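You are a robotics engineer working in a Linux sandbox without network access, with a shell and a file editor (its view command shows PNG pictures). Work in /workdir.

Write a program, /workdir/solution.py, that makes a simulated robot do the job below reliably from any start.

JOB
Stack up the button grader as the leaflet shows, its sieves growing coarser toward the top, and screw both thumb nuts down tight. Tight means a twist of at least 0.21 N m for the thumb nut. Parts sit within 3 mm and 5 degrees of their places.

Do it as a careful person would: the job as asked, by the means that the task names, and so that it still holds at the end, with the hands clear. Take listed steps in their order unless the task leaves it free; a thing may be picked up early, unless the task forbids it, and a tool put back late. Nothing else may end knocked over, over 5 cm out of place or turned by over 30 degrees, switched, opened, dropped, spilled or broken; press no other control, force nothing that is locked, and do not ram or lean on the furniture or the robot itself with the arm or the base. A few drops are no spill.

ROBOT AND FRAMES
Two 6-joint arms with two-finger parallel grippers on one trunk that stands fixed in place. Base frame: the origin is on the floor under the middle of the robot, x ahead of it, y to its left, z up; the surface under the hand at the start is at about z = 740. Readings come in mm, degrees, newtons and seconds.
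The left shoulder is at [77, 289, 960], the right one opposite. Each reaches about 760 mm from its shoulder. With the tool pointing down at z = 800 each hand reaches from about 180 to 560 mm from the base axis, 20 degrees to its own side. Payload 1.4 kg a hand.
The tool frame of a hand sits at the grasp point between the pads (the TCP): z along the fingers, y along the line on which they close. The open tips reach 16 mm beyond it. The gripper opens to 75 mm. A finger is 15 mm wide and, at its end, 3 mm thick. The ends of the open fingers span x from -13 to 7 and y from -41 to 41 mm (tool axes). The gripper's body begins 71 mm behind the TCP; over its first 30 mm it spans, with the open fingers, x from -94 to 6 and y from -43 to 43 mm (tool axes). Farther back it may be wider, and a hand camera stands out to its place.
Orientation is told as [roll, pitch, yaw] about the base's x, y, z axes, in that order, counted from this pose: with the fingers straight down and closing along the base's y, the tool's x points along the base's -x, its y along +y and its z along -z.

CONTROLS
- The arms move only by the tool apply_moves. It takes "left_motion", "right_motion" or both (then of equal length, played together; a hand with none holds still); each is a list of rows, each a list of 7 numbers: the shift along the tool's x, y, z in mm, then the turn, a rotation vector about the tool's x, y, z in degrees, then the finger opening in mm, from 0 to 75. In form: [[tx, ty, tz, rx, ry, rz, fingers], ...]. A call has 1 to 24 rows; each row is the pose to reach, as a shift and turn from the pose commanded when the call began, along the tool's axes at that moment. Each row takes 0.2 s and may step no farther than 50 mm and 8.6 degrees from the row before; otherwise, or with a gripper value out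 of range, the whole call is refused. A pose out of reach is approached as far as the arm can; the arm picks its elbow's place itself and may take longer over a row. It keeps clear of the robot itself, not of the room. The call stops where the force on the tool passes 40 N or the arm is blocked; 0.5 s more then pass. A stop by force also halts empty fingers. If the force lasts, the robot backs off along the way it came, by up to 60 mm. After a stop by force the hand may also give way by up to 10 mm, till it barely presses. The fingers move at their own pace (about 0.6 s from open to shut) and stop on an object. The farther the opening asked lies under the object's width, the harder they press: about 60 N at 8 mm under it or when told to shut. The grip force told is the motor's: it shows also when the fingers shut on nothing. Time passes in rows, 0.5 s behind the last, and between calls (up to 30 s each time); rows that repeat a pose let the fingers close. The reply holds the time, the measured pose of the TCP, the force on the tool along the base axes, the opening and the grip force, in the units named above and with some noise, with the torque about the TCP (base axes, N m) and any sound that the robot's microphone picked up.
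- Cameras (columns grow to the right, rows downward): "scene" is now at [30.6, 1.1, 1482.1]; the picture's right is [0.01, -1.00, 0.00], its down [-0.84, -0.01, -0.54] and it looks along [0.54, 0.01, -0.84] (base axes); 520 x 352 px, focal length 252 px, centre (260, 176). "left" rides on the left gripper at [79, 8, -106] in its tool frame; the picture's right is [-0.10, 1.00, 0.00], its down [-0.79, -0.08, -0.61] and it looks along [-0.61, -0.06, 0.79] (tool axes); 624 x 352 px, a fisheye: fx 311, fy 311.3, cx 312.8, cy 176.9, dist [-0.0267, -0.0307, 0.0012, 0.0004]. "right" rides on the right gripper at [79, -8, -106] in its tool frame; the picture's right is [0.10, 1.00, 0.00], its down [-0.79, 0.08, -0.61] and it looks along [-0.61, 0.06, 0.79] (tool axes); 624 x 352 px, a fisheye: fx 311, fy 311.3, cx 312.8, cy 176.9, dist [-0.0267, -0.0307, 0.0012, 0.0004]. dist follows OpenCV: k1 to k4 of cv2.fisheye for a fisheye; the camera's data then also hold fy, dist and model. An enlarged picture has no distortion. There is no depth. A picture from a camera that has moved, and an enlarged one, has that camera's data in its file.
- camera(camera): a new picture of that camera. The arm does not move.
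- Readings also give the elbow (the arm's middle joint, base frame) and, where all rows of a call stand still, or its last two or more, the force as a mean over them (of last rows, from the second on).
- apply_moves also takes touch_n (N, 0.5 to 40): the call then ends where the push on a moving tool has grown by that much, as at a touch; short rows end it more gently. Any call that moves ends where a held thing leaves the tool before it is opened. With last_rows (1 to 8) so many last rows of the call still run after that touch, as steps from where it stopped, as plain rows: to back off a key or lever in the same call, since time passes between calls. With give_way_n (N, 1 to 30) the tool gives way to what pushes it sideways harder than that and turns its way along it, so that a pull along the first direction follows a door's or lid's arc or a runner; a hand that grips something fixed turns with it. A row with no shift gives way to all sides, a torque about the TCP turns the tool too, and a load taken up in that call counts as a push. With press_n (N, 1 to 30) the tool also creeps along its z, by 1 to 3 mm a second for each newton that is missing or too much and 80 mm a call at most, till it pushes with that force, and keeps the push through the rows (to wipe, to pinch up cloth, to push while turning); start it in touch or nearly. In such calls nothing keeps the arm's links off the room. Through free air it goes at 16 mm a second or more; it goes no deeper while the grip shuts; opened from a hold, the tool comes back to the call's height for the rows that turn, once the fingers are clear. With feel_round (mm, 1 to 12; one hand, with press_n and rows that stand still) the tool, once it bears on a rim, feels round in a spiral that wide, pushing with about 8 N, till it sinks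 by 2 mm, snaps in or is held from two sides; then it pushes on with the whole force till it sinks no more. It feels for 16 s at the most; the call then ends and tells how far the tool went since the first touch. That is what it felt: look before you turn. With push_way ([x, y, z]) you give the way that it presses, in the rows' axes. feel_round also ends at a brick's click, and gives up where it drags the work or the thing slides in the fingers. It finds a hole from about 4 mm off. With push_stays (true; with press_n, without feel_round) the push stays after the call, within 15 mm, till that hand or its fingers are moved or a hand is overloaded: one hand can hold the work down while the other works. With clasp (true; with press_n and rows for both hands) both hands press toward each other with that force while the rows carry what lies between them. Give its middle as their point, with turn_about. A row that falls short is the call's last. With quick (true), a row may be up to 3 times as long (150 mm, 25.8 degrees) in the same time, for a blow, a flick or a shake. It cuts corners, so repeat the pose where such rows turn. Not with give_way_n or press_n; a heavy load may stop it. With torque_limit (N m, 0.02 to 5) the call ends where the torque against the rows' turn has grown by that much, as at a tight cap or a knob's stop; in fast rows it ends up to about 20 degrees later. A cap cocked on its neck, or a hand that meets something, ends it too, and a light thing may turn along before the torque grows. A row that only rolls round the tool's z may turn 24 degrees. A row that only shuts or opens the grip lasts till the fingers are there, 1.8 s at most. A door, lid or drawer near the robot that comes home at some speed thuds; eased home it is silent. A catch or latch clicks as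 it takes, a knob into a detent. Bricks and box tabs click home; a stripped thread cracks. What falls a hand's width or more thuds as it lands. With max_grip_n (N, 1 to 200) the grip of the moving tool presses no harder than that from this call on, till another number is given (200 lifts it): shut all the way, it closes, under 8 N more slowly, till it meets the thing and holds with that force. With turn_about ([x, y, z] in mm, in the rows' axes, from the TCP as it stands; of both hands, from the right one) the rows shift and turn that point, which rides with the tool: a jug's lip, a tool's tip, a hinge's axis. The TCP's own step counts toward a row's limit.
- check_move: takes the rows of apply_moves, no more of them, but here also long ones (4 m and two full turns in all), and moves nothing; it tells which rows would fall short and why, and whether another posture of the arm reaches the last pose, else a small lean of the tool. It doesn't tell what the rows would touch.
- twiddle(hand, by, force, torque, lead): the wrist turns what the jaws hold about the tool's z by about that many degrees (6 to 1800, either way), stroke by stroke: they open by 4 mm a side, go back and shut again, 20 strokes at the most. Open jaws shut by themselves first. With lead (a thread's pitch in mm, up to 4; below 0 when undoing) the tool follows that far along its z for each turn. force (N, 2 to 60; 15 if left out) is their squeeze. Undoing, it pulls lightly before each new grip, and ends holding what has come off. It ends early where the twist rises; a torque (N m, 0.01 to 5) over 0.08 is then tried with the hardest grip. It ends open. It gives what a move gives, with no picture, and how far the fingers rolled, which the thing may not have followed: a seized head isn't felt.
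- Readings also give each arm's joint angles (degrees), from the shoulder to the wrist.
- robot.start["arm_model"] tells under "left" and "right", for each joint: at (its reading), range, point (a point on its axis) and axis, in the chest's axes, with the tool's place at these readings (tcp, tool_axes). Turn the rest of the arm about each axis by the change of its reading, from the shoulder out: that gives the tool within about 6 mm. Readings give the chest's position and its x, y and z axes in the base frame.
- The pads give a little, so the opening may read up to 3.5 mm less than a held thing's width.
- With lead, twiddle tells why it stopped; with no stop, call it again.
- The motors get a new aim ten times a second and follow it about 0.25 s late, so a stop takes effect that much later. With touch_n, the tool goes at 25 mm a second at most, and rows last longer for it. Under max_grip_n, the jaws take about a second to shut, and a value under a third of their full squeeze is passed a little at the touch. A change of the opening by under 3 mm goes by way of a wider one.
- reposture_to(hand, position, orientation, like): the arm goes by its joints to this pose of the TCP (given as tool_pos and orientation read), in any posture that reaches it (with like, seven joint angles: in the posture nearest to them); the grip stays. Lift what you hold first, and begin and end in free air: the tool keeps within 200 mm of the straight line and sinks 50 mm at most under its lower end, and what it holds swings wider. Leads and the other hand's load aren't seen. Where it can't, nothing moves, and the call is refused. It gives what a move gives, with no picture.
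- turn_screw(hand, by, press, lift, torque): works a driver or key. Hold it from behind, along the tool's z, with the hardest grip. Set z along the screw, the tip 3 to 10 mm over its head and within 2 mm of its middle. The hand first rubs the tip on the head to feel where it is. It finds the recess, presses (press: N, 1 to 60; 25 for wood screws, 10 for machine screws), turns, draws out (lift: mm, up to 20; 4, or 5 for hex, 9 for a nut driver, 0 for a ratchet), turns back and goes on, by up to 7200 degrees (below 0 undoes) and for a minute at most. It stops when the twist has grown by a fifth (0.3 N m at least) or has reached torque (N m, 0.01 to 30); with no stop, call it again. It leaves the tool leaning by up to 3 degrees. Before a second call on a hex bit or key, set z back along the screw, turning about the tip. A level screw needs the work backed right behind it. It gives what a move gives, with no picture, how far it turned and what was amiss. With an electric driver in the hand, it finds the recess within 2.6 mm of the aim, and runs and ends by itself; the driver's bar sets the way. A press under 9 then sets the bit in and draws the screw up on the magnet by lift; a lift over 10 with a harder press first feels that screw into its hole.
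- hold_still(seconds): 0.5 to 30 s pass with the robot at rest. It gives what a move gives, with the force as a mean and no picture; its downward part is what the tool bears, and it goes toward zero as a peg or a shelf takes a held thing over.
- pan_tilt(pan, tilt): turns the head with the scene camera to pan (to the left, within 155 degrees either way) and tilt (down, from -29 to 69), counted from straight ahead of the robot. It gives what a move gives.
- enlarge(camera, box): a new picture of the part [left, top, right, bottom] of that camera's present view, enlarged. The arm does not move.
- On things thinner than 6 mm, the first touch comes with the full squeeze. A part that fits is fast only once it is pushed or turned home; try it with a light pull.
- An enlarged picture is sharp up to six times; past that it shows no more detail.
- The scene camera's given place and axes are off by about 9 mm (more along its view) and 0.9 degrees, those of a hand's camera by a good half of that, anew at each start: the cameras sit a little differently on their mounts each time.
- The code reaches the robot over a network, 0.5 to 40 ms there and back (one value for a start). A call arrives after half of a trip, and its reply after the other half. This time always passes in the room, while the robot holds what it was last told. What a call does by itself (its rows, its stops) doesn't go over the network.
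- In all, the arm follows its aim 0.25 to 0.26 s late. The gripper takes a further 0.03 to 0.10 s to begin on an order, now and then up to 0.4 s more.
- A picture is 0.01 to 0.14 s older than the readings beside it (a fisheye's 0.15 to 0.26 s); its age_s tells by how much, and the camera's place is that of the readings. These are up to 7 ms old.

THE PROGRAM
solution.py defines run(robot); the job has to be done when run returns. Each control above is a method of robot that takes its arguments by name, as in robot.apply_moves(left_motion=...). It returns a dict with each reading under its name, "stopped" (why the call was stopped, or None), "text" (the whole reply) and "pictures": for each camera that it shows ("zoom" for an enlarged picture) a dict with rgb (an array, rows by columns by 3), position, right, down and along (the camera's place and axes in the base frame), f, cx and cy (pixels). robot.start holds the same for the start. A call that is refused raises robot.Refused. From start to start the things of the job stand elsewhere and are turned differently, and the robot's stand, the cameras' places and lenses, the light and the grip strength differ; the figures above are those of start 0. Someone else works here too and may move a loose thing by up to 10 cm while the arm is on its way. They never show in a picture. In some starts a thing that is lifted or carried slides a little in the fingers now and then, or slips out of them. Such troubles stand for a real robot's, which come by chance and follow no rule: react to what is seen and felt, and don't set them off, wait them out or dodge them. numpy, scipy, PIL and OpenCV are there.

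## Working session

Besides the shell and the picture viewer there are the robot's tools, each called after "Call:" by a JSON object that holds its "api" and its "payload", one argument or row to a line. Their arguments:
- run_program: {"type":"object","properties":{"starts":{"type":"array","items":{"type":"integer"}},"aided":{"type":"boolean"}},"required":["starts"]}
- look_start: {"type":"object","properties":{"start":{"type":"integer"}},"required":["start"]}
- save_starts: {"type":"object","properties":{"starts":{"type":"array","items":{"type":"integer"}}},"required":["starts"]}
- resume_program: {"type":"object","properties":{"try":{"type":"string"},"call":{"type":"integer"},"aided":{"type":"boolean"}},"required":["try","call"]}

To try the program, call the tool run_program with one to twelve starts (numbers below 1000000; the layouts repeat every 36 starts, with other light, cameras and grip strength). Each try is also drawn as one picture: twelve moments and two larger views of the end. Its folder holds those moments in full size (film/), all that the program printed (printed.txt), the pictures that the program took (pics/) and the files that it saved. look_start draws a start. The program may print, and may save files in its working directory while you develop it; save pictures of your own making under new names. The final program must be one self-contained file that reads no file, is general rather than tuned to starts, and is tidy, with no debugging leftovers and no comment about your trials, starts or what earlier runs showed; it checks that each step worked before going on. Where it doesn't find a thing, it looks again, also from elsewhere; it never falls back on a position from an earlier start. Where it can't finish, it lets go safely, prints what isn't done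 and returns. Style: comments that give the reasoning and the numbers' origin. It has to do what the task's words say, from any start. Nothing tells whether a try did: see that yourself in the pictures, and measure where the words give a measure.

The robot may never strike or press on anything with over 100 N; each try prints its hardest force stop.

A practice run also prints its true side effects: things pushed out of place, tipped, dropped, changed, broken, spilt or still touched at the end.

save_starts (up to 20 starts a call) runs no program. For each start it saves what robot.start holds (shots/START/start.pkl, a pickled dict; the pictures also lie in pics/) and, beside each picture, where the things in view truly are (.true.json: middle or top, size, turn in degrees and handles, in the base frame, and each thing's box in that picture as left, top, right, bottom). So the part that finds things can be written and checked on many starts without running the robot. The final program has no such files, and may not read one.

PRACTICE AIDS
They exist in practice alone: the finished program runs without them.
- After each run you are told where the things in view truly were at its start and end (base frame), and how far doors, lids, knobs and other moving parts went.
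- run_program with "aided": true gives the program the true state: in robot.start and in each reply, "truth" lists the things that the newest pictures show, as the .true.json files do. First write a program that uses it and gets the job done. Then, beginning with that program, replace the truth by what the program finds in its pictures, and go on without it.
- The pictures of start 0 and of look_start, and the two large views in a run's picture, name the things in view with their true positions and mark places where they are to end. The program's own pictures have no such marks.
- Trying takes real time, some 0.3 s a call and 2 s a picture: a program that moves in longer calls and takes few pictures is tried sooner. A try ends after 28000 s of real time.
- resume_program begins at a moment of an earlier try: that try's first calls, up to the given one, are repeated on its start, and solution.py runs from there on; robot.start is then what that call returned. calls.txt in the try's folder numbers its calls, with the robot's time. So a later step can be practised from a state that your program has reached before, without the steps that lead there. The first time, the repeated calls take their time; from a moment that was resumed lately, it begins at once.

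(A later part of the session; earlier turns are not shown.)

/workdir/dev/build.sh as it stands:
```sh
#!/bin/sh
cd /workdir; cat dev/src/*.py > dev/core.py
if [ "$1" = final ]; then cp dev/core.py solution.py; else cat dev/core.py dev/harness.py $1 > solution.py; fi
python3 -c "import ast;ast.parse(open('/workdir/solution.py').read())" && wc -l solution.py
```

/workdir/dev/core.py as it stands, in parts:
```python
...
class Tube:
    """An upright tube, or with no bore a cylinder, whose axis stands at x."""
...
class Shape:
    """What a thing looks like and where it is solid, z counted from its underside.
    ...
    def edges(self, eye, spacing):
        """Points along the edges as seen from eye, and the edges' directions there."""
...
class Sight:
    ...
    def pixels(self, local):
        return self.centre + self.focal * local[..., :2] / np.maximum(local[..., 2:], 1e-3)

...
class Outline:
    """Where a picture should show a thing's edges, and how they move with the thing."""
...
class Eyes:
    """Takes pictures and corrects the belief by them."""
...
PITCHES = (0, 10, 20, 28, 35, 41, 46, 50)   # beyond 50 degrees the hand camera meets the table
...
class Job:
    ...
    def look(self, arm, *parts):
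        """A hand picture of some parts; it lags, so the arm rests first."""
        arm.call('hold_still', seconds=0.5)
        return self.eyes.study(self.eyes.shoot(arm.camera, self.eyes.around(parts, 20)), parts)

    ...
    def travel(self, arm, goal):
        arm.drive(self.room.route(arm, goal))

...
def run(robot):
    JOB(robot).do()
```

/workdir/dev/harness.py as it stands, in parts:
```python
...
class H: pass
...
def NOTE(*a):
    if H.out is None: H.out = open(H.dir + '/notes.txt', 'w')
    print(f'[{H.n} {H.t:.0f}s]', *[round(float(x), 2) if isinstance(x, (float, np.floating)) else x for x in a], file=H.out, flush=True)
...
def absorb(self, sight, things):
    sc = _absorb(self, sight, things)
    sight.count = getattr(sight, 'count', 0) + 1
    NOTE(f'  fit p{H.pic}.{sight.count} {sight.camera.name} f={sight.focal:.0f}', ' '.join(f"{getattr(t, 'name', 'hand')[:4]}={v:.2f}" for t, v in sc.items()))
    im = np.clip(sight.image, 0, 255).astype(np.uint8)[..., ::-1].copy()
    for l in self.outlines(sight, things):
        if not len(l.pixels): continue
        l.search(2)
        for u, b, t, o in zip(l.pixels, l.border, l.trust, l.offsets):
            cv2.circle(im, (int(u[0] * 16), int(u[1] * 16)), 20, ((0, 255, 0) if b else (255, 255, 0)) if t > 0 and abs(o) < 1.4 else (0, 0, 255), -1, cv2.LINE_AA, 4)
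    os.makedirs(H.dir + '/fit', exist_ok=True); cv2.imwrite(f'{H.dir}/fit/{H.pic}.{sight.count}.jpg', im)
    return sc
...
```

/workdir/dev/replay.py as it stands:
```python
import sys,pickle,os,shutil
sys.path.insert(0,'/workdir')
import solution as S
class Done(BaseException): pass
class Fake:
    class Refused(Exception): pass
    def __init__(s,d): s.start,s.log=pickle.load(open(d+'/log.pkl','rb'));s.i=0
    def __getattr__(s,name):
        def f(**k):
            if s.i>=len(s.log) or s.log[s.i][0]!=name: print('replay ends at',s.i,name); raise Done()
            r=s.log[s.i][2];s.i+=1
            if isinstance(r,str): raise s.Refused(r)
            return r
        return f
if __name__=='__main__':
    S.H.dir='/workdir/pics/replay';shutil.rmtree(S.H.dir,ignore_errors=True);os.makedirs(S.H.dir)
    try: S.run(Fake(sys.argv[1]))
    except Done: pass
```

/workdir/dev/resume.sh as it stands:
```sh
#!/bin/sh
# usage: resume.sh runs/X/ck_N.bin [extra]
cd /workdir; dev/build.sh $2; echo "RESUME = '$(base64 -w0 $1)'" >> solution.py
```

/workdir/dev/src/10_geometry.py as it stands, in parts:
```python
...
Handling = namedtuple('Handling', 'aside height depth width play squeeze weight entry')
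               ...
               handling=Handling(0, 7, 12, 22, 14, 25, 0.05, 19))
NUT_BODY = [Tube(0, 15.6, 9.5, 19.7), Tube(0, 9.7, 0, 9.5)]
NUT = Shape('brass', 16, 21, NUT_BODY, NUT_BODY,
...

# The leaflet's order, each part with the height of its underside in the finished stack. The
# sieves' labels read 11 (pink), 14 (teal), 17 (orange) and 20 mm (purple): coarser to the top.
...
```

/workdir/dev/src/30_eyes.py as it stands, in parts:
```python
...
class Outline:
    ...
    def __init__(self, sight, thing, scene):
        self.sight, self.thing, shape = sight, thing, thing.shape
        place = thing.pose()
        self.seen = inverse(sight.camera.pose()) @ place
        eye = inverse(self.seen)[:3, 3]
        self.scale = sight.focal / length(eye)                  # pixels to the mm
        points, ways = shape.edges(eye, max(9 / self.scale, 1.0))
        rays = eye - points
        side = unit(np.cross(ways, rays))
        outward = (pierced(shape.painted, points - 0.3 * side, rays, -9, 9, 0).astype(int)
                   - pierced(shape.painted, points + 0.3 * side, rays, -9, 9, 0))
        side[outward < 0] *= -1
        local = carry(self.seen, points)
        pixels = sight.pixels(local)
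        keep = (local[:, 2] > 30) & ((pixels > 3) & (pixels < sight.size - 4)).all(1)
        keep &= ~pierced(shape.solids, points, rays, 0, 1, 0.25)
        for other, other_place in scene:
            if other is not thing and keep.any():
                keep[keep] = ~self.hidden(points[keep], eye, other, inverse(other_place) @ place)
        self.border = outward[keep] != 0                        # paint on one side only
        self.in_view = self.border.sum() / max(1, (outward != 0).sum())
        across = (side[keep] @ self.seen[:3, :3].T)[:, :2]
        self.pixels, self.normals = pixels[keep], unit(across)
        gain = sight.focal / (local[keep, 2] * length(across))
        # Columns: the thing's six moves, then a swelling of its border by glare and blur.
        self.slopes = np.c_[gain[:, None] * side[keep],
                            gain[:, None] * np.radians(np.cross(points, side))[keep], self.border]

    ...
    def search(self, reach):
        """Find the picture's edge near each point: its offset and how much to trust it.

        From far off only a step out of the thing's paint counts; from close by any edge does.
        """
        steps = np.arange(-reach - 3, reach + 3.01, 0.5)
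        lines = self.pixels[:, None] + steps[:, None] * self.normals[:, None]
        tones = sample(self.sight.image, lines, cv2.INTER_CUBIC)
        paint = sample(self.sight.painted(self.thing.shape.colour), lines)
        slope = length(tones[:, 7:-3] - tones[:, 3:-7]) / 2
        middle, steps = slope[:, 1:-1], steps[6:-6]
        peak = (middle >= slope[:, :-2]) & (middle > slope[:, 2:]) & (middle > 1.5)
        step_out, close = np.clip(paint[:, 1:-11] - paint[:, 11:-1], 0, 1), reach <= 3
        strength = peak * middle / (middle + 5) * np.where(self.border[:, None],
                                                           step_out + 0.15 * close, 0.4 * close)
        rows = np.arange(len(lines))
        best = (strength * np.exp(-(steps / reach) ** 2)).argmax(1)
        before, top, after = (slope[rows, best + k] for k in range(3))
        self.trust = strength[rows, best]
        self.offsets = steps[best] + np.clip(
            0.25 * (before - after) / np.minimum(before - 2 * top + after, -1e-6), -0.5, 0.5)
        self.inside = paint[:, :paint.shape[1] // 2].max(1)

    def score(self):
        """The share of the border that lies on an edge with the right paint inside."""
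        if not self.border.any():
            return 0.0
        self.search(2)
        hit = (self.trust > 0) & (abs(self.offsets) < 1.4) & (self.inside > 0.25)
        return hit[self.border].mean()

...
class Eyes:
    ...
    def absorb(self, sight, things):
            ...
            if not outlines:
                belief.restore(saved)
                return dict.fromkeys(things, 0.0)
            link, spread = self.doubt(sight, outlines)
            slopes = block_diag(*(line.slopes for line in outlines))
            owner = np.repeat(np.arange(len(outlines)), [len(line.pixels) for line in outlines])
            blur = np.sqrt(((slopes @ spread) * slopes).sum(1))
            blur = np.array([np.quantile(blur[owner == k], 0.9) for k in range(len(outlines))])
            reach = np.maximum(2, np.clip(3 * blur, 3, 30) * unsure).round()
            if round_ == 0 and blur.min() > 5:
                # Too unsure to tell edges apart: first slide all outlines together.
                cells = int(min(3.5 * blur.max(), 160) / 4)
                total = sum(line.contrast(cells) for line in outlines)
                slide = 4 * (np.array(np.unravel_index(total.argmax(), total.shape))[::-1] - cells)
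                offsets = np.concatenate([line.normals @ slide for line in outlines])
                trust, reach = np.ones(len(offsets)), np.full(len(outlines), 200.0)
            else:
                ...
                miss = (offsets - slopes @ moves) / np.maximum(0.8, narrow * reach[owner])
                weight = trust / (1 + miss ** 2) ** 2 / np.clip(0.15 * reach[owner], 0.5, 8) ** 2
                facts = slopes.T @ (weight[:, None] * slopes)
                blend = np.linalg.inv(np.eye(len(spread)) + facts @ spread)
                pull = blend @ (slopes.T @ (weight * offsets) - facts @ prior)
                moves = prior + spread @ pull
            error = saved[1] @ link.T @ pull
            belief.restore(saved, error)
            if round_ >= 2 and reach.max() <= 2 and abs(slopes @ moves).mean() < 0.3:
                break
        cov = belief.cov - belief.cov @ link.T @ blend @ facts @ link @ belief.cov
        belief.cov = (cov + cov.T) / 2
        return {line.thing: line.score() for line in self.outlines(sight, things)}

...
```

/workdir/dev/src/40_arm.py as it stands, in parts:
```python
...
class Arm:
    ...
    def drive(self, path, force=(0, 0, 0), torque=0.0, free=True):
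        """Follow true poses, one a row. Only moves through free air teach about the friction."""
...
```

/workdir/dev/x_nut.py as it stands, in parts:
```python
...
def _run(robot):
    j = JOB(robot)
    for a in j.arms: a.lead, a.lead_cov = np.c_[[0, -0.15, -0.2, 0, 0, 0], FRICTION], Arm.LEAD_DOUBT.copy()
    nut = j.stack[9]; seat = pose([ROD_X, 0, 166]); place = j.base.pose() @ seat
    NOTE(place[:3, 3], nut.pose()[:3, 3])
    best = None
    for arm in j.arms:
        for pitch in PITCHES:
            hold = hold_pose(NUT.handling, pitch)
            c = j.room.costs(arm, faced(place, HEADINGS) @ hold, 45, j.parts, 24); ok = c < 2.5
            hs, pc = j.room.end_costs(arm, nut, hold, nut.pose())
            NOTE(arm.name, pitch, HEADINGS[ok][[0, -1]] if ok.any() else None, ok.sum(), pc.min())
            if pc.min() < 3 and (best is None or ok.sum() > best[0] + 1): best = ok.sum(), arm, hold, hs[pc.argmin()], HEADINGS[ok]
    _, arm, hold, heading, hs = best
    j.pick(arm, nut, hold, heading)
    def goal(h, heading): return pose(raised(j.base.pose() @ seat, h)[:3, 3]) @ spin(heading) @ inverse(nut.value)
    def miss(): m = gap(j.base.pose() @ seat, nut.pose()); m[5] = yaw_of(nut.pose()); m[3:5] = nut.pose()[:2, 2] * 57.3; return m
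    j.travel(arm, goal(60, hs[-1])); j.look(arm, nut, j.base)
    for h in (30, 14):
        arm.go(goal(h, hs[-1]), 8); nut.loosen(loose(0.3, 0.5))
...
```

View /workdir/pics/a.png

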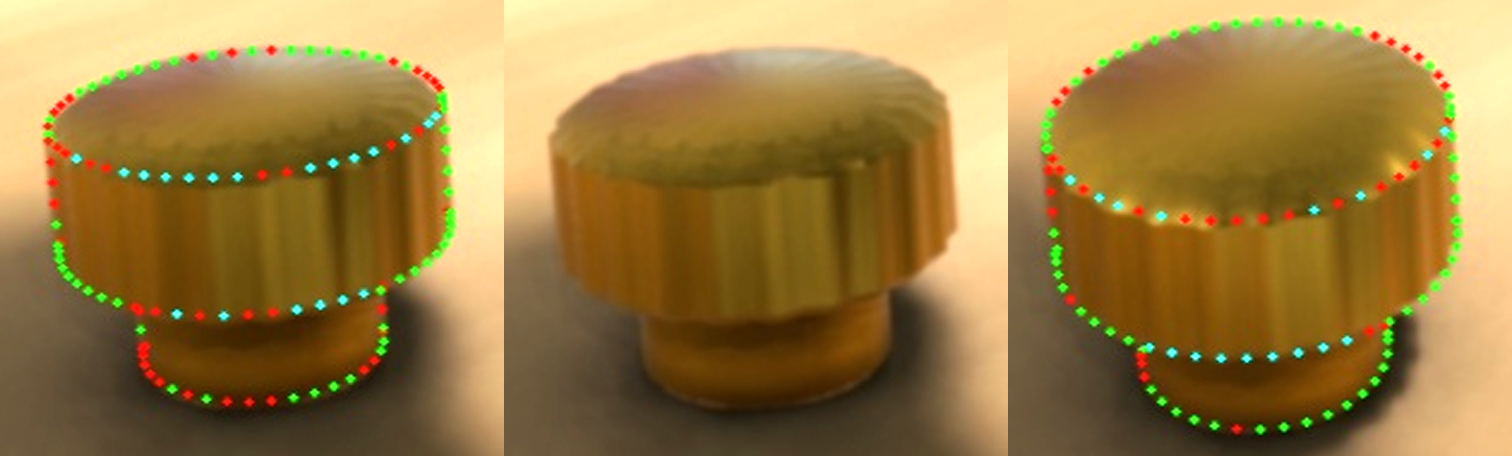

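```bash
cd /workdir; python3 - <<'E'
p='dev/src/30_eyes.py';s=open(p).read()
s=s.replace('''        points, ways = shape.edges(eye, max''','''        self.fine = max(2, round(0.7 * self.scale))             # flutes and bevels are that big
        points, ways = shape.edges(eye, max''')
s=s.replace("step_out, close = np.clip(paint[:, 1:-11] - paint[:, 11:-1], 0, 1), reach <= 3","step_out = np.clip(paint[:, 1:-11] - paint[:, 11:-1], 0, 1)\n        close = reach <= self.fine + 1")
s=s.replace('''        self.search(2)
        hit = (self.trust > 0) & (abs(self.offsets) < 1.4) & (self.inside > 0.25)''','''        self.search(self.fine)
        hit = (self.trust > 0) & (abs(self.offsets) < 0.7 * self.fine) & (self.inside > 0.25)''')
s=s.replace("            reach = np.maximum(2, np.clip(3 * blur, 3, 30) * unsure).round()","            fine = np.array([line.fine for line in outlines])\n            reach = np.maximum(fine, np.clip(3 * blur, 3, 30) * unsure).round()")
s=s.replace("if round_ >= 2 and reach.max() <= 2 and","if round_ >= 2 and (reach == fine).all() and")
open(p,'w').write(s)
p='dev/harness.py';s=open(p).read()
s=s.replace("l.search(2)","l.search(l.fine)").replace("abs(o) < 1.4","abs(o) < .7 * l.fine")
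open(p,'w').write(s)
E
dev/resume.sh runs/013_start0/ck_417.bin dev/x_nut.py
```

```text
1507 solution.py
```

Call:
{"api": "resume_program", "payload": {
  "try": "013_start0",
  "call": 417,
  "aided": true
}}

```text
start 0: the program ran to its end; ended at 555 s after 17 calls; force stops 0; side effects: grader nut is still touched; picture: runs/019_start0/film.png
truly, at the start (base frame, mm): grader base middle [540.0, -43.0, 828.0], turned -92.0 degrees; catch pan middle [386.0, -253.0, 755.0], turned -108.0 degrees; pink sieve middle [660.0, 201.0, 755.0], turned -167.0 degrees; teal sieve middle [519.0, -233.0, 755.0], turned -93.0 degrees; orange sieve middle [380.0, 188.0, 755.0], turned -74.0 degrees; purple sieve middle [663.0, -231.0, 755.0], turned -104.0 degrees; grader lid middle [517.0, 128.0, 757.0], turned -101.0 degrees; clamp bar middle [435.0, -36.0, 746.0], turned -92.0 degrees; collar middle [346.0, -19.0, 745.0], turned -69.0 degrees; collar middle [386.0, 47.0, 745.0], turned -117.0 degrees; thumb nut middle [330.0, 65.0, 750.0], turned -8.0 degrees; thumb nut middle [360.0, -97.0, 750.0], turned 29.0 degrees; teal box left front ear middle [404.0, -371.0, 741.0], turned to -0.0 degrees (shut 90.0, open 0.0); teal box left side middle [493.0, -371.0, 741.0], turned to 0.0 degrees (shut 90.0, open 0.0); blue t-shirt middle [449.0, 410.0, 762.0], its own corners (two of the hem, then the upper outer ends) [[423.0, 426.0, 741.0], [466.0, 378.0, 776.0], [463.0, 330.0, 773.0], [413.0, 511.0, 746.0]], the middle of its top edge [552.0, 348.0, 744.0], 25% lying open; teal box inner wall middle [355.0, -500.0, 741.0], turned to -0.0 degrees (shut 90.0, open 0.0)
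truly, at the end (base frame, mm): grader base middle [540.0, -43.0, 828.0], turned -92.0 degrees; catch pan middle [539.0, -43.0, 770.0], turned -54.0 degrees; pink sieve middle [539.0, -44.0, 794.0], turned 152.0 degrees; teal sieve middle [538.0, -44.0, 818.0], turned -53.0 degrees; orange sieve middle [538.0, -44.0, 842.0], turned -97.0 degrees; purple sieve middle [539.0, -43.0, 866.0], turned -80.0 degrees; grader lid middle [539.0, -43.0, 892.0], turned -118.0 degrees; clamp bar middle [540.0, -43.0, 891.0], turned -92.0 degrees; collar middle [542.0, 24.0, 902.0], turned -52.0 degrees; collar middle [537.0, -110.0, 902.0], turned -158.0 degrees; thumb nut middle [331.0, 66.0, 811.0], turned -8.0 degrees; thumb nut middle [360.0, -97.0, 750.0], turned 29.0 degrees; teal box inner wall middle [355.0, -500.0, 741.0], turned to -0.0 degrees (shut 90.0, open 0.0); teal box wall top middle [381.0, -500.0, 741.0], turned to -0.0 degrees (shut 90.0, open 0.0); teal box front wall middle [406.0, -500.0, 741.0], turned to -0.0 degrees (shut 90.0, open 0.0); teal box left front ear middle [404.0, -371.0, 741.0], turned to -0.0 degrees (shut 90.0, open 0.0)
truly, parts that move: teal box left front ear turns from 90 (shut) to 0 (open) degrees: -0 at the start, -0 to -0 on the way, -0 at the end; teal box left side turns from 90 (shut) to 0 (open) degrees: 0 at the start, 0 to 0 on the way, 0 at the end; teal box inner wall turns from 90 (shut) to 0 (open) degrees: -0 at the start, -0 to -0 on the way, -0 at the end; teal box wall top turns from 90 (shut) to 0 (open) degrees: -0 at the start, -0 to -0 on the way, -0 at the end; teal box front wall turns from 90 (shut) to 0 (open) degrees: -0 at the start, -0 to -0 on the way, -0 at the end
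Traceback (most recent call last):
  File "solution.py", line 1465, in run
    try: _run(Spy(robot))
         ~~~~^^^^^^^^^^^^
  File "solution.py", line 1492, in _run
    j.travel(arm, goal(60, hs[-1])); j.look(arm, nut, j.base)
    ~~~~~~~~^^^^^^^^^^^^^^^^^^^^^^^
  File "solution.py", line 1251, in travel
    arm.drive(self.room.route(arm, goal))
              ~~~~~~~~~~~~~~~^^^^^^^^^^^
  File "solution.py", line 1165, in route
    raise Trouble(f"a pose is out of the {arm.name} arm's reach")
<run_path>.Trouble: a pose is out of the left arm's reach
```

```bash
cd /workdir; cut -c1-200 runs/019_start0/notes.txt | tail -n +18
```

```text
[422 542s]   fit p100.1 left f=774 base=0.66 pink=0.76 thum=0.70 thum=0.68
[425 545s]   fit p101.1 left f=737 base=0.58 pink=1.00 thum=0.55 thum=0.82
[429 549s] settle None
[430 550s] grasp miss [ 0.13 -0.29 -0.22 -0.08  0.14 -0.09]
[430 550s] settle None
[431 552s] gripped thumb nut 31.0 27.1 [ 0.21 -0.32 -0.19 -0.02  0.09 -0.2 ]
[431 552s]   err thum(-7.9,-3.3,0.4)
[434 555s]   fit p102.1 left f=780 base=0.80 pink=0.34 teal=0.75 oran=0.80 thum=0.82 thum=0.64
[434 555s]   fit p102.2 left f=780 base=0.80 teal=0.75 oran=0.80 thum=0.82 thum=0.76
[434 555s] in hand [ 0.39 -0.21  1.93  1.08  3.01 -1.11]
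[434 555s]   err thum(-7.3,-4.5,-1.5)
[434 555s] Traceback (most recent call last):
  File "solution.py", line 1465, in run
    try: _run(Spy(robot))
         ~~~~^^^^^^^^^^^^
  File "solution.py", line 1492, in _run
    j.travel(arm, goal(60, hs[-1])); j.look(arm, nut, j.base)
    ~~~~~~~~^^^^^^^^^^^^^^^^^^^^^^^
  File "solution.py", line 1251, in travel
    arm.drive(self.room.route(arm, goal))
              ~~~~~~~~~~~~~~~^^^^^^^^^^^
  File "solution.py", line 1165, in route
    raise Trouble(f"a pose is out of the {arm.name} arm's reach")
<run_path>.Trouble: a pose is out of the left arm's reach

[434 555s] cpu 2.59 pictures 102
```

```bash
cd /workdir; python3 - <<'E'
import cv2,numpy as np
a=cv2.imread('runs/019_start0/fit/102.2.jpg');b=cv2.imread('runs/019_start0/fit/101.1.jpg')
im=np.hstack([a[::-1,::-1],cv2.resize(a[190:430,190:430][::-1,::-1],(624,624),interpolation=cv2.INTER_CUBIC)])
cv2.imwrite('pics/a.png',np.uint8(np.clip(im*1.2,0,255)))
E
grep -o '"name": "thumb nut".\{0,200\}' -m1 shots/0/pics/000_scene.true.json | head -2; python3 -c "
import pickle;L=pickle.load(open('/workdir/dev/layouts.pkl','rb'));print([ (t['name'],t['size'],t['foot_top_z']) for t in L[0]][:12])"
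```

```text
"name": "thumb nut", "centre": [330.0, 65.0, 750.0], "size": [32.0, 32.0, 21.0], "yaw": -8.0, "tilt": 0, "foot_top_z": [740.0, 761.0], "box": [236, 217, 246, 228]}, {"name": "thumb nut", "centre": [360.0, -97.0, 750.0],
[('grader base', [170.0, 115.0, 175.0], [740.0, 915.0]), ('catch pan', [100.0, 100.0, 31.0], [740.0, 771.0]), ('pink sieve', [100.0, 100.0, 31.0], [740.0, 771.0]), ('teal sieve', [100.0, 100.0, 31.0], [740.0, 771.0]), ('orange sieve', [100.0, 100.0, 31.0], [740.0, 771.0]), ('purple sieve', [100.0, 100.0, 31.0], [740.0, 771.0]), ('grader lid', [100.0, 100.0, 35.0], [740.0, 775.0]), ('clamp bar', [166.0, 32.0, 12.0], [740.0, 752.0]), ('collar', [22.0, 22.0, 10.0], [740.0, 750.0]), ('collar', [22.0, 22.0, 10.0], [740.0, 750.0]), ('thumb nut', [32.0, 32.0, 21.0], [740.0, 761.0]), ('thumb nut', [32.0, 32.0, 21.0], [740.0, 761.0])]
```

View /workdir/pics/a.png

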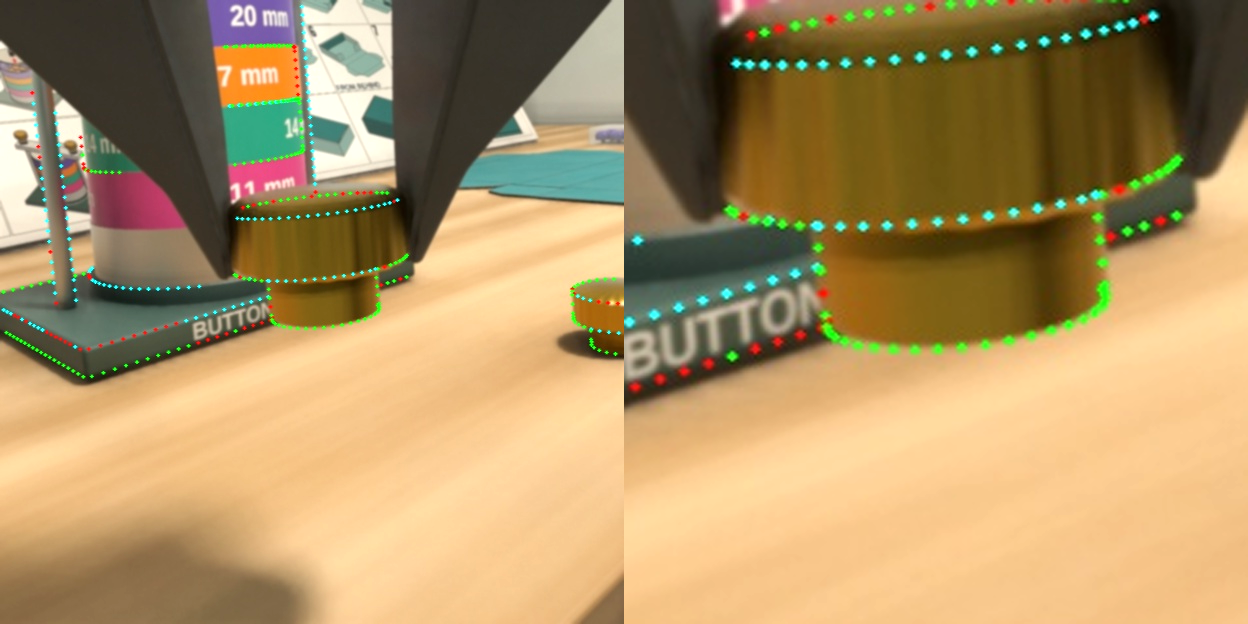

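```bash
cd /workdir; export OMP_NUM_THREADS=1 OPENBLAS_NUM_THREADS=1; cat > dev/nutfit.py <<'E'
import sys;sys.path.insert(0,'/workdir/dev')
from replay import *
import numpy as np,cv2
from scipy.optimize import least_squares
rec=[];st=S.Eyes.study
def study(self,sight,wanted=()):
    r=st(self,sight,wanted)
    for p in self.parts:
        if p.shape is S.NUT and p in r:
            rec.append((sight,sight.camera.pose(),p.pose(),[(h.shape,h.pose()) for h in self.grippers],p.parent is not None))
    return r
S.Eyes.study=study
S.H.dir='/workdir/pics/replay';os.makedirs(S.H.dir,exist_ok=True)
try: S.run(Fake(sys.argv[1]))
except Done: pass
class T:
    def __init__(s,shape,P): s.shape,s.P=shape,P
    def pose(s): return s.P
def shape(p):
    R,z0,z1,r,rt=p
    body=[S.Tube(0,R,z0,z1),S.Tube(0,r,0,z0),S.Tube(0,rt,z0,21)]
    return S.Shape('brass',16,21,body,body,rings=[(0,R,z1),(0,R,z0),(0,r,0),(0,rt,21)],walls=[(0,R,z0,z1),(0,r,0,z0)])
def cost(p,ims=None):
    tot=[];sh=shape(p)
    for sight,cam,P,hands,held in rec:
        sight.camera=T(None,cam);P=S.pose(P[:3,3]);hs=[(T(a,b),b) for a,b in hands]
        for it in range(5):
            l=S.Outline(sight,T(sh,P),hs);l.search(6 if it<2 else 4);w=np.sqrt(l.trust)/(1+(l.offsets/(3 if it<2 else 1.5))**2)
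            d=np.linalg.lstsq(np.r_[l.slopes[:,:3]*w[:,None],.3*np.eye(3)],np.r_[l.offsets*w,0,0,0],rcond=None)[0];P=P@S.pose(d)
        l=S.Outline(sight,T(sh,P),hs);l.search(4);tot.append(np.where(l.trust>0,np.minimum(abs(l.offsets)/l.scale,.6),.6).mean())
        if ims is not None:
            print(held,l.scale,P[:3,3],tot[-1]);c=l.pixels.mean(0).astype(int).clip(130,494);im=cv2.resize(np.uint8(sight.image.clip(0,255))[c[1]-130:c[1]+130,c[0]-130:c[0]+130,::-1],None,fx=2,fy=2)
            for u in l.pixels: cv2.circle(im,tuple(((u-c+130+.5)*2-.5).round().astype(int)),1,(255,0,0),-1)
            ims.append(im[::-1,::-1])
    return np.mean(tot)
p=np.array([15.6,10,20,9.7,13.]);best=cost(p);print(best,cost([15.6,9.5,19.7,9.7,3]))
for step in (.4,.2,.1):
    for _ in range(2):
        for k in range(5):
            for s in(1,-1):
                q=p.copy();q[k]+=s*step*(4 if k==4 else 1);c=cost(q)
                if c<best: best,p=c,q
print(p,best);ims=[];cost(p,ims);cv2.imwrite('/workdir/pics/a.png',np.hstack([i for i,r in zip(ims,rec) if r[2][1,3]>0][:3]))
E
python3 dev/nutfit.py runs/019_start0 2>&1 | tail -10
```

```text
solution.Trouble: a pose is out of the left arm's reach

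0.35221969869188413 0.32081753749468206
[15.5  9.4 19.1  9.7 13. ] 0.3032084876526242
False 4.806208887533374 [320.97  62.76 740.95] 0.2105684329174156
False 2.6431838586730785 [347.63 -95.96 741.69] 0.42166268741037644
False 4.9905485282646005 [320.28  63.38 740.86] 0.19252853142138002
False 2.5588945972654913 [348.68 -97.96 740.54] 0.4358470931183534
True 5.529557987388478 [322.09  62.89 800.16] 0.17391956147339432
False 2.580097744539947 [ 350.32 -101.5   740.08] 0.38472461957482534
```

View /workdir/pics/a.png

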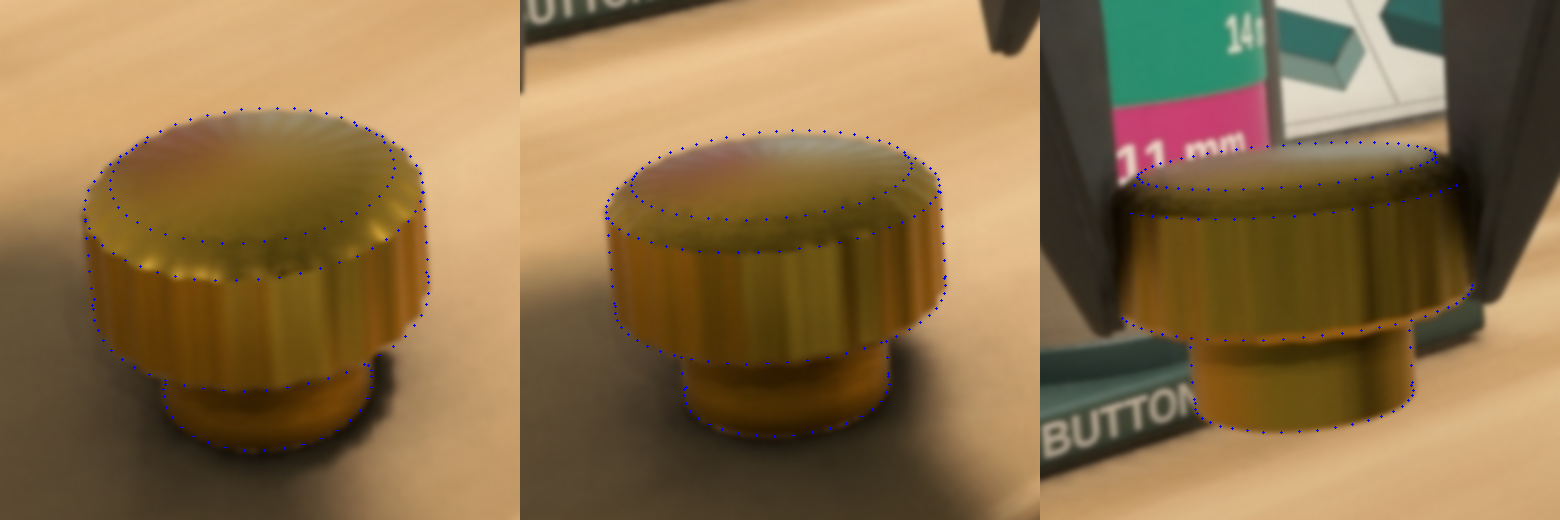

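```bash
cd /workdir; python3 - <<'E'
p='dev/src/10_geometry.py';s=open(p).read()
a=s.index("NUT_BODY =");b=s.index("# The leaflet's order")
s=s[:a]+'''NUT_BODY = [Tube(0, 15.5, 9.4, 19.1), Tube(0, 13, 9.4, 21), Tube(0, 9.7, 0, 9.4)]
NUT = Shape('brass', 16, 21, NUT_BODY, NUT_BODY,
            rings=[(0, 13, 21), (0, 15.5, 19.1), (0, 15.5, 9.4), (0, 9.7, 0)],
            walls=[(0, 15.5, 9.4, 19.1), (0, 9.7, 0, 9.4)],
            handling=Handling(0, 14.5, 8, 31, 14, 30, 0.4, 9))

'''+s[b:]
open(p,'w').write(s)
p='dev/x_nut.py';s=open(p).read()
s=s.replace("j.travel(arm, goal(60, hs[-1])); j.look(arm, nut, j.base)","j.travel(arm, goal(40, hs[len(hs) // 2])); j.look(arm, nut, j.base)\n    arm.drive([goal(30, h) for h in np.arange(hs[len(hs) // 2], hs[-1], 4)])")
s=s.replace("for pitch in PITCHES:","for pitch in PITCHES[:-1]:").replace("            NOTE(arm.name, pitch","            0 and NOTE(arm.name, pitch")
open(p,'w').write(s)
E
dev/resume.sh runs/013_start0/ck_417.bin dev/x_nut.py
```

```text
1508 solution.py
```

Call:
{"api": "resume_program", "payload": {
  "try": "013_start0",
  "call": 417,
  "aided": true
}}

```text
start 0: the program ran to its end; ended at 607 s after 62 calls; force stops 0; side effects: grader nut is still touched; picture: runs/020_start0/film.png
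truly, at the start (base frame, mm): grader base middle [540.0, -43.0, 828.0], turned -92.0 degrees; catch pan middle [386.0, -253.0, 755.0], turned -108.0 degrees; pink sieve middle [660.0, 201.0, 755.0], turned -167.0 degrees; teal sieve middle [519.0, -233.0, 755.0], turned -93.0 degrees; orange sieve middle [380.0, 188.0, 755.0], turned -74.0 degrees; purple sieve middle [663.0, -231.0, 755.0], turned -104.0 degrees; grader lid middle [517.0, 128.0, 757.0], turned -101.0 degrees; clamp bar middle [435.0, -36.0, 746.0], turned -92.0 degrees; collar middle [346.0, -19.0, 745.0], turned -69.0 degrees; collar middle [386.0, 47.0, 745.0], turned -117.0 degrees; thumb nut middle [330.0, 65.0, 750.0], turned -8.0 degrees; thumb nut middle [360.0, -97.0, 750.0], turned 29.0 degrees; teal box left front ear middle [404.0, -371.0, 741.0], turned to -0.0 degrees (shut 90.0, open 0.0); teal box left side middle [493.0, -371.0, 741.0], turned to 0.0 degrees (shut 90.0, open 0.0); blue t-shirt middle [449.0, 410.0, 762.0], its own corners (two of the hem, then the upper outer ends) [[423.0, 426.0, 741.0], [466.0, 378.0, 776.0], [463.0, 330.0, 773.0], [413.0, 511.0, 746.0]], the middle of its top edge [552.0, 348.0, 744.0], 25% lying open; teal box inner wall middle [355.0, -500.0, 741.0], turned to -0.0 degrees (shut 90.0, open 0.0)
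truly, at the end (base frame, mm): grader base middle [540.0, -43.0, 828.0], turned -92.0 degrees; catch pan middle [539.0, -43.0, 770.0], turned -53.0 degrees; pink sieve middle [539.0, -44.0, 794.0], turned 152.0 degrees; teal sieve middle [538.0, -44.0, 818.0], turned -53.0 degrees; orange sieve middle [538.0, -44.0, 842.0], turned -97.0 degrees; purple sieve middle [539.0, -43.0, 866.0], turned -80.0 degrees; grader lid middle [539.0, -42.0, 892.0], turned -118.0 degrees; clamp bar middle [540.0, -43.0, 891.0], turned -92.0 degrees; collar middle [542.0, 24.0, 902.0], turned -53.0 degrees; collar middle [538.0, -110.0, 902.0], turned -159.0 degrees; thumb nut middle [542.0, 24.0, 924.0], turned -40.0 degrees; thumb nut middle [360.0, -97.0, 750.0], turned 29.0 degrees; teal box inner wall middle [355.0, -500.0, 741.0], turned to -0.0 degrees (shut 90.0, open 0.0); teal box wall top middle [381.0, -500.0, 741.0], turned to -0.0 degrees (shut 90.0, open 0.0); teal box front wall middle [406.0, -500.0, 741.0], turned to -0.0 degrees (shut 90.0, open 0.0); teal box left front ear middle [404.0, -371.0, 741.0], turned to -0.0 degrees (shut 90.0, open 0.0)
truly, parts that move: teal box left front ear turns from 90 (shut) to 0 (open) degrees: -0 at the start, -0 to -0 on the way, -0 at the end; teal box left side turns from 90 (shut) to 0 (open) degrees: 0 at the start, 0 to 0 on the way, 0 at the end; teal box inner wall turns from 90 (shut) to 0 (open) degrees: -0 at the start, -0 to -0 on the way, -0 at the end; teal box wall top turns from 90 (shut) to 0 (open) degrees: -0 at the start, -0 to -0 on the way, -0 at the end; teal box front wall turns from 90 (shut) to 0 (open) degrees: -0 at the start, -0 to -0 on the way, -0 at the end
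```

```bash
cd /workdir; cut -c1-200 $(ls -d runs/* | tail -1)/notes.txt
```

```text
[417 0s] [534.2   18.71 906.  ] [322.13  61.72 739.95]
[422 542s]   fit p100.1 left f=772 base=0.60 pink=0.76 thum=0.67 thum=0.65
[425 545s]   fit p101.1 left f=742 base=0.61 pink=1.00 thum=0.56 thum=0.62
[429 549s] settle None
[430 550s] grasp miss [-0.39 -0.7  -0.11 -0.19 -0.13 -0.27]
[430 550s] settle None
[431 552s] gripped thumb nut 31.0 28.9 [ 0.27 -1.67  0.85  0.    0.1  -0.31]
[431 552s]   err thum(-8.9,-5.3,-0.6)
[434 555s]   fit p102.1 left f=789 base=0.80 pink=0.50 teal=0.71 oran=0.82 thum=0.58 thum=0.72
[434 555s] in hand [-0.91  0.13  0.51  0.07  0.91 -0.08]
[434 555s]   err thum(-8.4,-3.8,-0.5)
[438 563s]   fit p103.1 left f=146 base=0.59 pink=0.60 teal=0.60 oran=0.64 purp=0.73 lid=0.89 clam=1.00 coll=1.00 thum=0.94
[442 569s]   fit p104.1 left f=146 base=0.89 pink=0.50 teal=0.53 oran=0.33 purp=0.81 lid=0.95 clam=0.97 coll=1.00 coll=1.00 thum=0.81
[442 569s]   fit p104.2 left f=146 base=1.00 pink=0.50 teal=0.53 purp=0.81 lid=1.00 clam=0.97 coll=1.00 coll=1.00 thum=0.81
[442 569s] seen ['base', 'pink sieve', 'teal sieve', 'purple sieve', 'lid', 'clamp bar', 'collar', 'collar', 'thumb nut'] [ 1.03  0.04 29.77  0.47 -0.08 24.07]
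[442 569s]    truth ([543.0, 24.0, 947.0], 56.0, 1) ([540.0, -43.0, 828.0], -92.0, 0)
[445 572s]   fit p105.1 left f=146 base=0.85 pink=0.73 teal=0.59 oran=0.35 purp=0.91 lid=1.00 clam=0.92 coll=0.87 coll=1.00 thum=0.88
[445 572s]   fit p105.2 left f=146 base=0.85 pink=0.73 teal=0.59 purp=0.91 lid=1.00 clam=0.92 coll=0.87 coll=1.00 thum=0.88
[445 572s] seen ['base', 'pink sieve', 'teal sieve', 'purple sieve', 'lid', 'clamp bar', 'collar', 'collar', 'thumb nut'] [-0.48  0.33 10.08  0.63 -0.51 24.16]
[445 572s]    truth ([542.0, 24.0, 928.0], 56.0, 1) ([540.0, -43.0, 828.0], -92.0, 0)
[449 577s] settled [-0.09 -0.69 12.46  0.03 -0.05 23.76]
[449 577s] CHECKPOINT 449
[450 578s] down 9 [-0.09 -0.38 10.56 -0.09  0.22 24.08] [2.0, -2.4, -0.8]
[452 579s]   fit p106.1 left f=146 base=0.85 pink=0.73 teal=0.67 oran=0.35 purp=0.91 lid=1.00 clam=1.00 coll=0.93 coll=1.00 thum=0.81
[452 579s]   fit p106.2 left f=146 base=0.85 pink=0.73 teal=0.61 purp=0.91 lid=1.00 clam=1.00 coll=0.93 coll=1.00 thum=0.81
[452 579s]    seen [ 0.09 -0.39 10.41  0.06  0.14 24.03]
[452 579s]    truth ([542.0, 24.0, 928.0], 56.0, 2) ([540.0, -43.0, 828.0], -92.0, 0)
[453 581s] down 7 [ 0.94 -0.59 10.05 -0.18  0.24 24.01] [3.9, -5.2, 0.7]
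[455 582s]   fit p107.1 left f=146 base=0.83 pink=0.69 teal=0.56 oran=0.30 purp=0.91 lid=1.00 clam=1.00 coll=1.00 coll=1.00 thum=0.81
[455 582s]   fit p107.2 left f=146 base=0.83 pink=0.69 teal=0.56 purp=0.91 lid=1.00 clam=0.97 coll=1.00 coll=1.00 thum=0.81
[455 582s]    seen [ 1.04 -0.36  9.89 -0.05  0.19 23.98]
[455 582s]    truth ([543.0, 24.0, 928.0], 56.0, 2) ([540.0, -43.0, 828.0], -92.0, 0)
[456 584s] down 5 [ 0.87  0.22  7.12 -0.42  0.3  24.1 ] [8.7, -9.1, 1.5]
[458 585s]   fit p108.1 left f=146 base=1.00 pink=0.67 teal=0.55 oran=0.35 purp=0.91 lid=1.00 clam=0.89 coll=1.00 coll=1.00 thum=0.94
[458 585s]   fit p108.2 left f=146 base=1.00 pink=0.67 teal=0.55 purp=0.91 lid=1.00 clam=0.89 coll=1.00 coll=1.00 thum=0.94
[458 585s]    seen [ 1.09  0.19  6.8  -0.18  0.26 24.07]
[458 585s]    truth ([542.0, 24.0, 924.0], 56.0, 0) ([540.0, -43.0, 828.0], -92.0, 0)
[459 587s] turn 0.0 [ 1.27  0.08  7.55 -0.33  0.21  0.44] [5.2, -4.6, 0.0] [-0.05, -0.02, 0.1]
[461 588s]   fit p109.1 left f=146 base=0.78 pink=0.73 teal=0.71 oran=0.63 purp=0.85 lid=0.93 clam=0.85 coll=1.00 thum=0.88
[461 588s]    seen [ 1.06 -0.03  6.84 -0.08  0.29  0.55]
[461 588s]    truth ([542.0, 24.0, 924.0], 32.0, 0) ([540.0, -43.0, 828.0], -92.0, 0)
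[462 590s] turn -24.0 [  0.89  -0.53   7.23  -0.2    0.2  -23.54] [5.7, -4.1, -0.6] [0.01, 0.18, 0.13]
[464 591s]   fit p110.1 left f=410 teal=0.45 oran=0.39 purp=0.75 lid=0.97 clam=0.82 coll=0.95 coll=1.00 thum=0.57
[464 591s]   fit p110.2 left f=410 purp=0.82 lid=0.97 clam=0.85 coll=0.95 coll=1.00 thum=0.57
[464 591s]    seen [  0.95  -0.29   6.61   0.27   0.19 -23.46]
[464 591s]    truth ([542.0, 24.0, 924.0], 8.0, 0) ([540.0, -43.0, 828.0], -92.0, 0)
[465 594s] turn -48.0 [  0.71  -0.33   6.91  -0.02   0.23 -47.49] [-5.5, 1.6, -2.2] [-0.01, -0.01, 0.08]
[467 595s]   fit p111.1 left f=581 oran=0.37 purp=0.85 lid=0.98 clam=0.87 coll=0.96 coll=1.00 thum=0.60
[467 595s]   fit p111.2 left f=581 purp=0.85 lid=0.98 clam=0.87 coll=0.96 coll=1.00 thum=0.60
[467 595s]    seen [  0.6   -0.11   6.69   0.51  -0.17 -47.38]
[467 595s]    truth ([542.0, 24.0, 924.0], -16.0, 0) ([540.0, -43.0, 828.0], -92.0, 0)
[468 597s] turn -72.0 [  0.42  -0.09   6.95   0.03   0.14 -71.65] [-7.3, 1.8, -1.8] [-0.06, -0.06, 0.09]
[470 598s]   fit p112.1 left f=788 purp=0.84 lid=1.00 clam=0.94 coll=0.94 coll=1.00 thum=0.53
[470 598s]    seen [  0.55   0.14   6.72   0.27  -0.33 -71.67]
[470 598s]    truth ([542.0, 24.0, 924.0], -40.0, 0) ([540.0, -43.0, 828.0], -92.0, 0)
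[471 600s] up 9 [  0.26   0.32   7.02   0.11  -0.23 -71.66] [5.5, -2.8, -2.2]
[473 601s]   fit p113.1 left f=787 purp=0.84 lid=0.99 clam=0.94 coll=0.94 coll=1.00 thum=0.54
[473 601s]    seen [  0.48   0.41   6.82   0.24  -0.38 -71.67]
[473 601s]    truth ([542.0, 24.0, 924.0], -40.0, 0) ([540.0, -43.0, 828.0], -92.0, 0)
[474 603s] up 12 [  0.54   0.38   6.95   0.24  -0.37 -71.66] [-0.2, -1.3, -5.9]
[476 604s]   fit p114.1 left f=786 purp=0.84 lid=1.00 clam=0.98 coll=0.94 coll=1.00 thum=0.55
[476 604s]    seen [  0.51   0.52   6.83   0.29  -0.47 -71.68]
[476 604s]    truth ([542.0, 24.0, 924.0], -40.0, 0) ([540.0, -43.0, 828.0], -92.0, 0)
[477 606s] up 16 [  0.65   0.59   7.23   0.23  -0.49 -71.72] [-1.0, -1.3, -8.9]
[479 607s]   fit p115.1 left f=784 purp=0.83 lid=0.99 clam=0.97 coll=0.94 coll=1.00 thum=0.55
[479 607s]    seen [  0.54   0.76   6.92   0.28  -0.62 -71.73]
[479 607s]    truth ([542.0, 24.0, 924.0], -40.0, 0) ([540.0, -43.0, 828.0], -92.0, 0)
[479 607s] cpu 13.73 pictures 115
```

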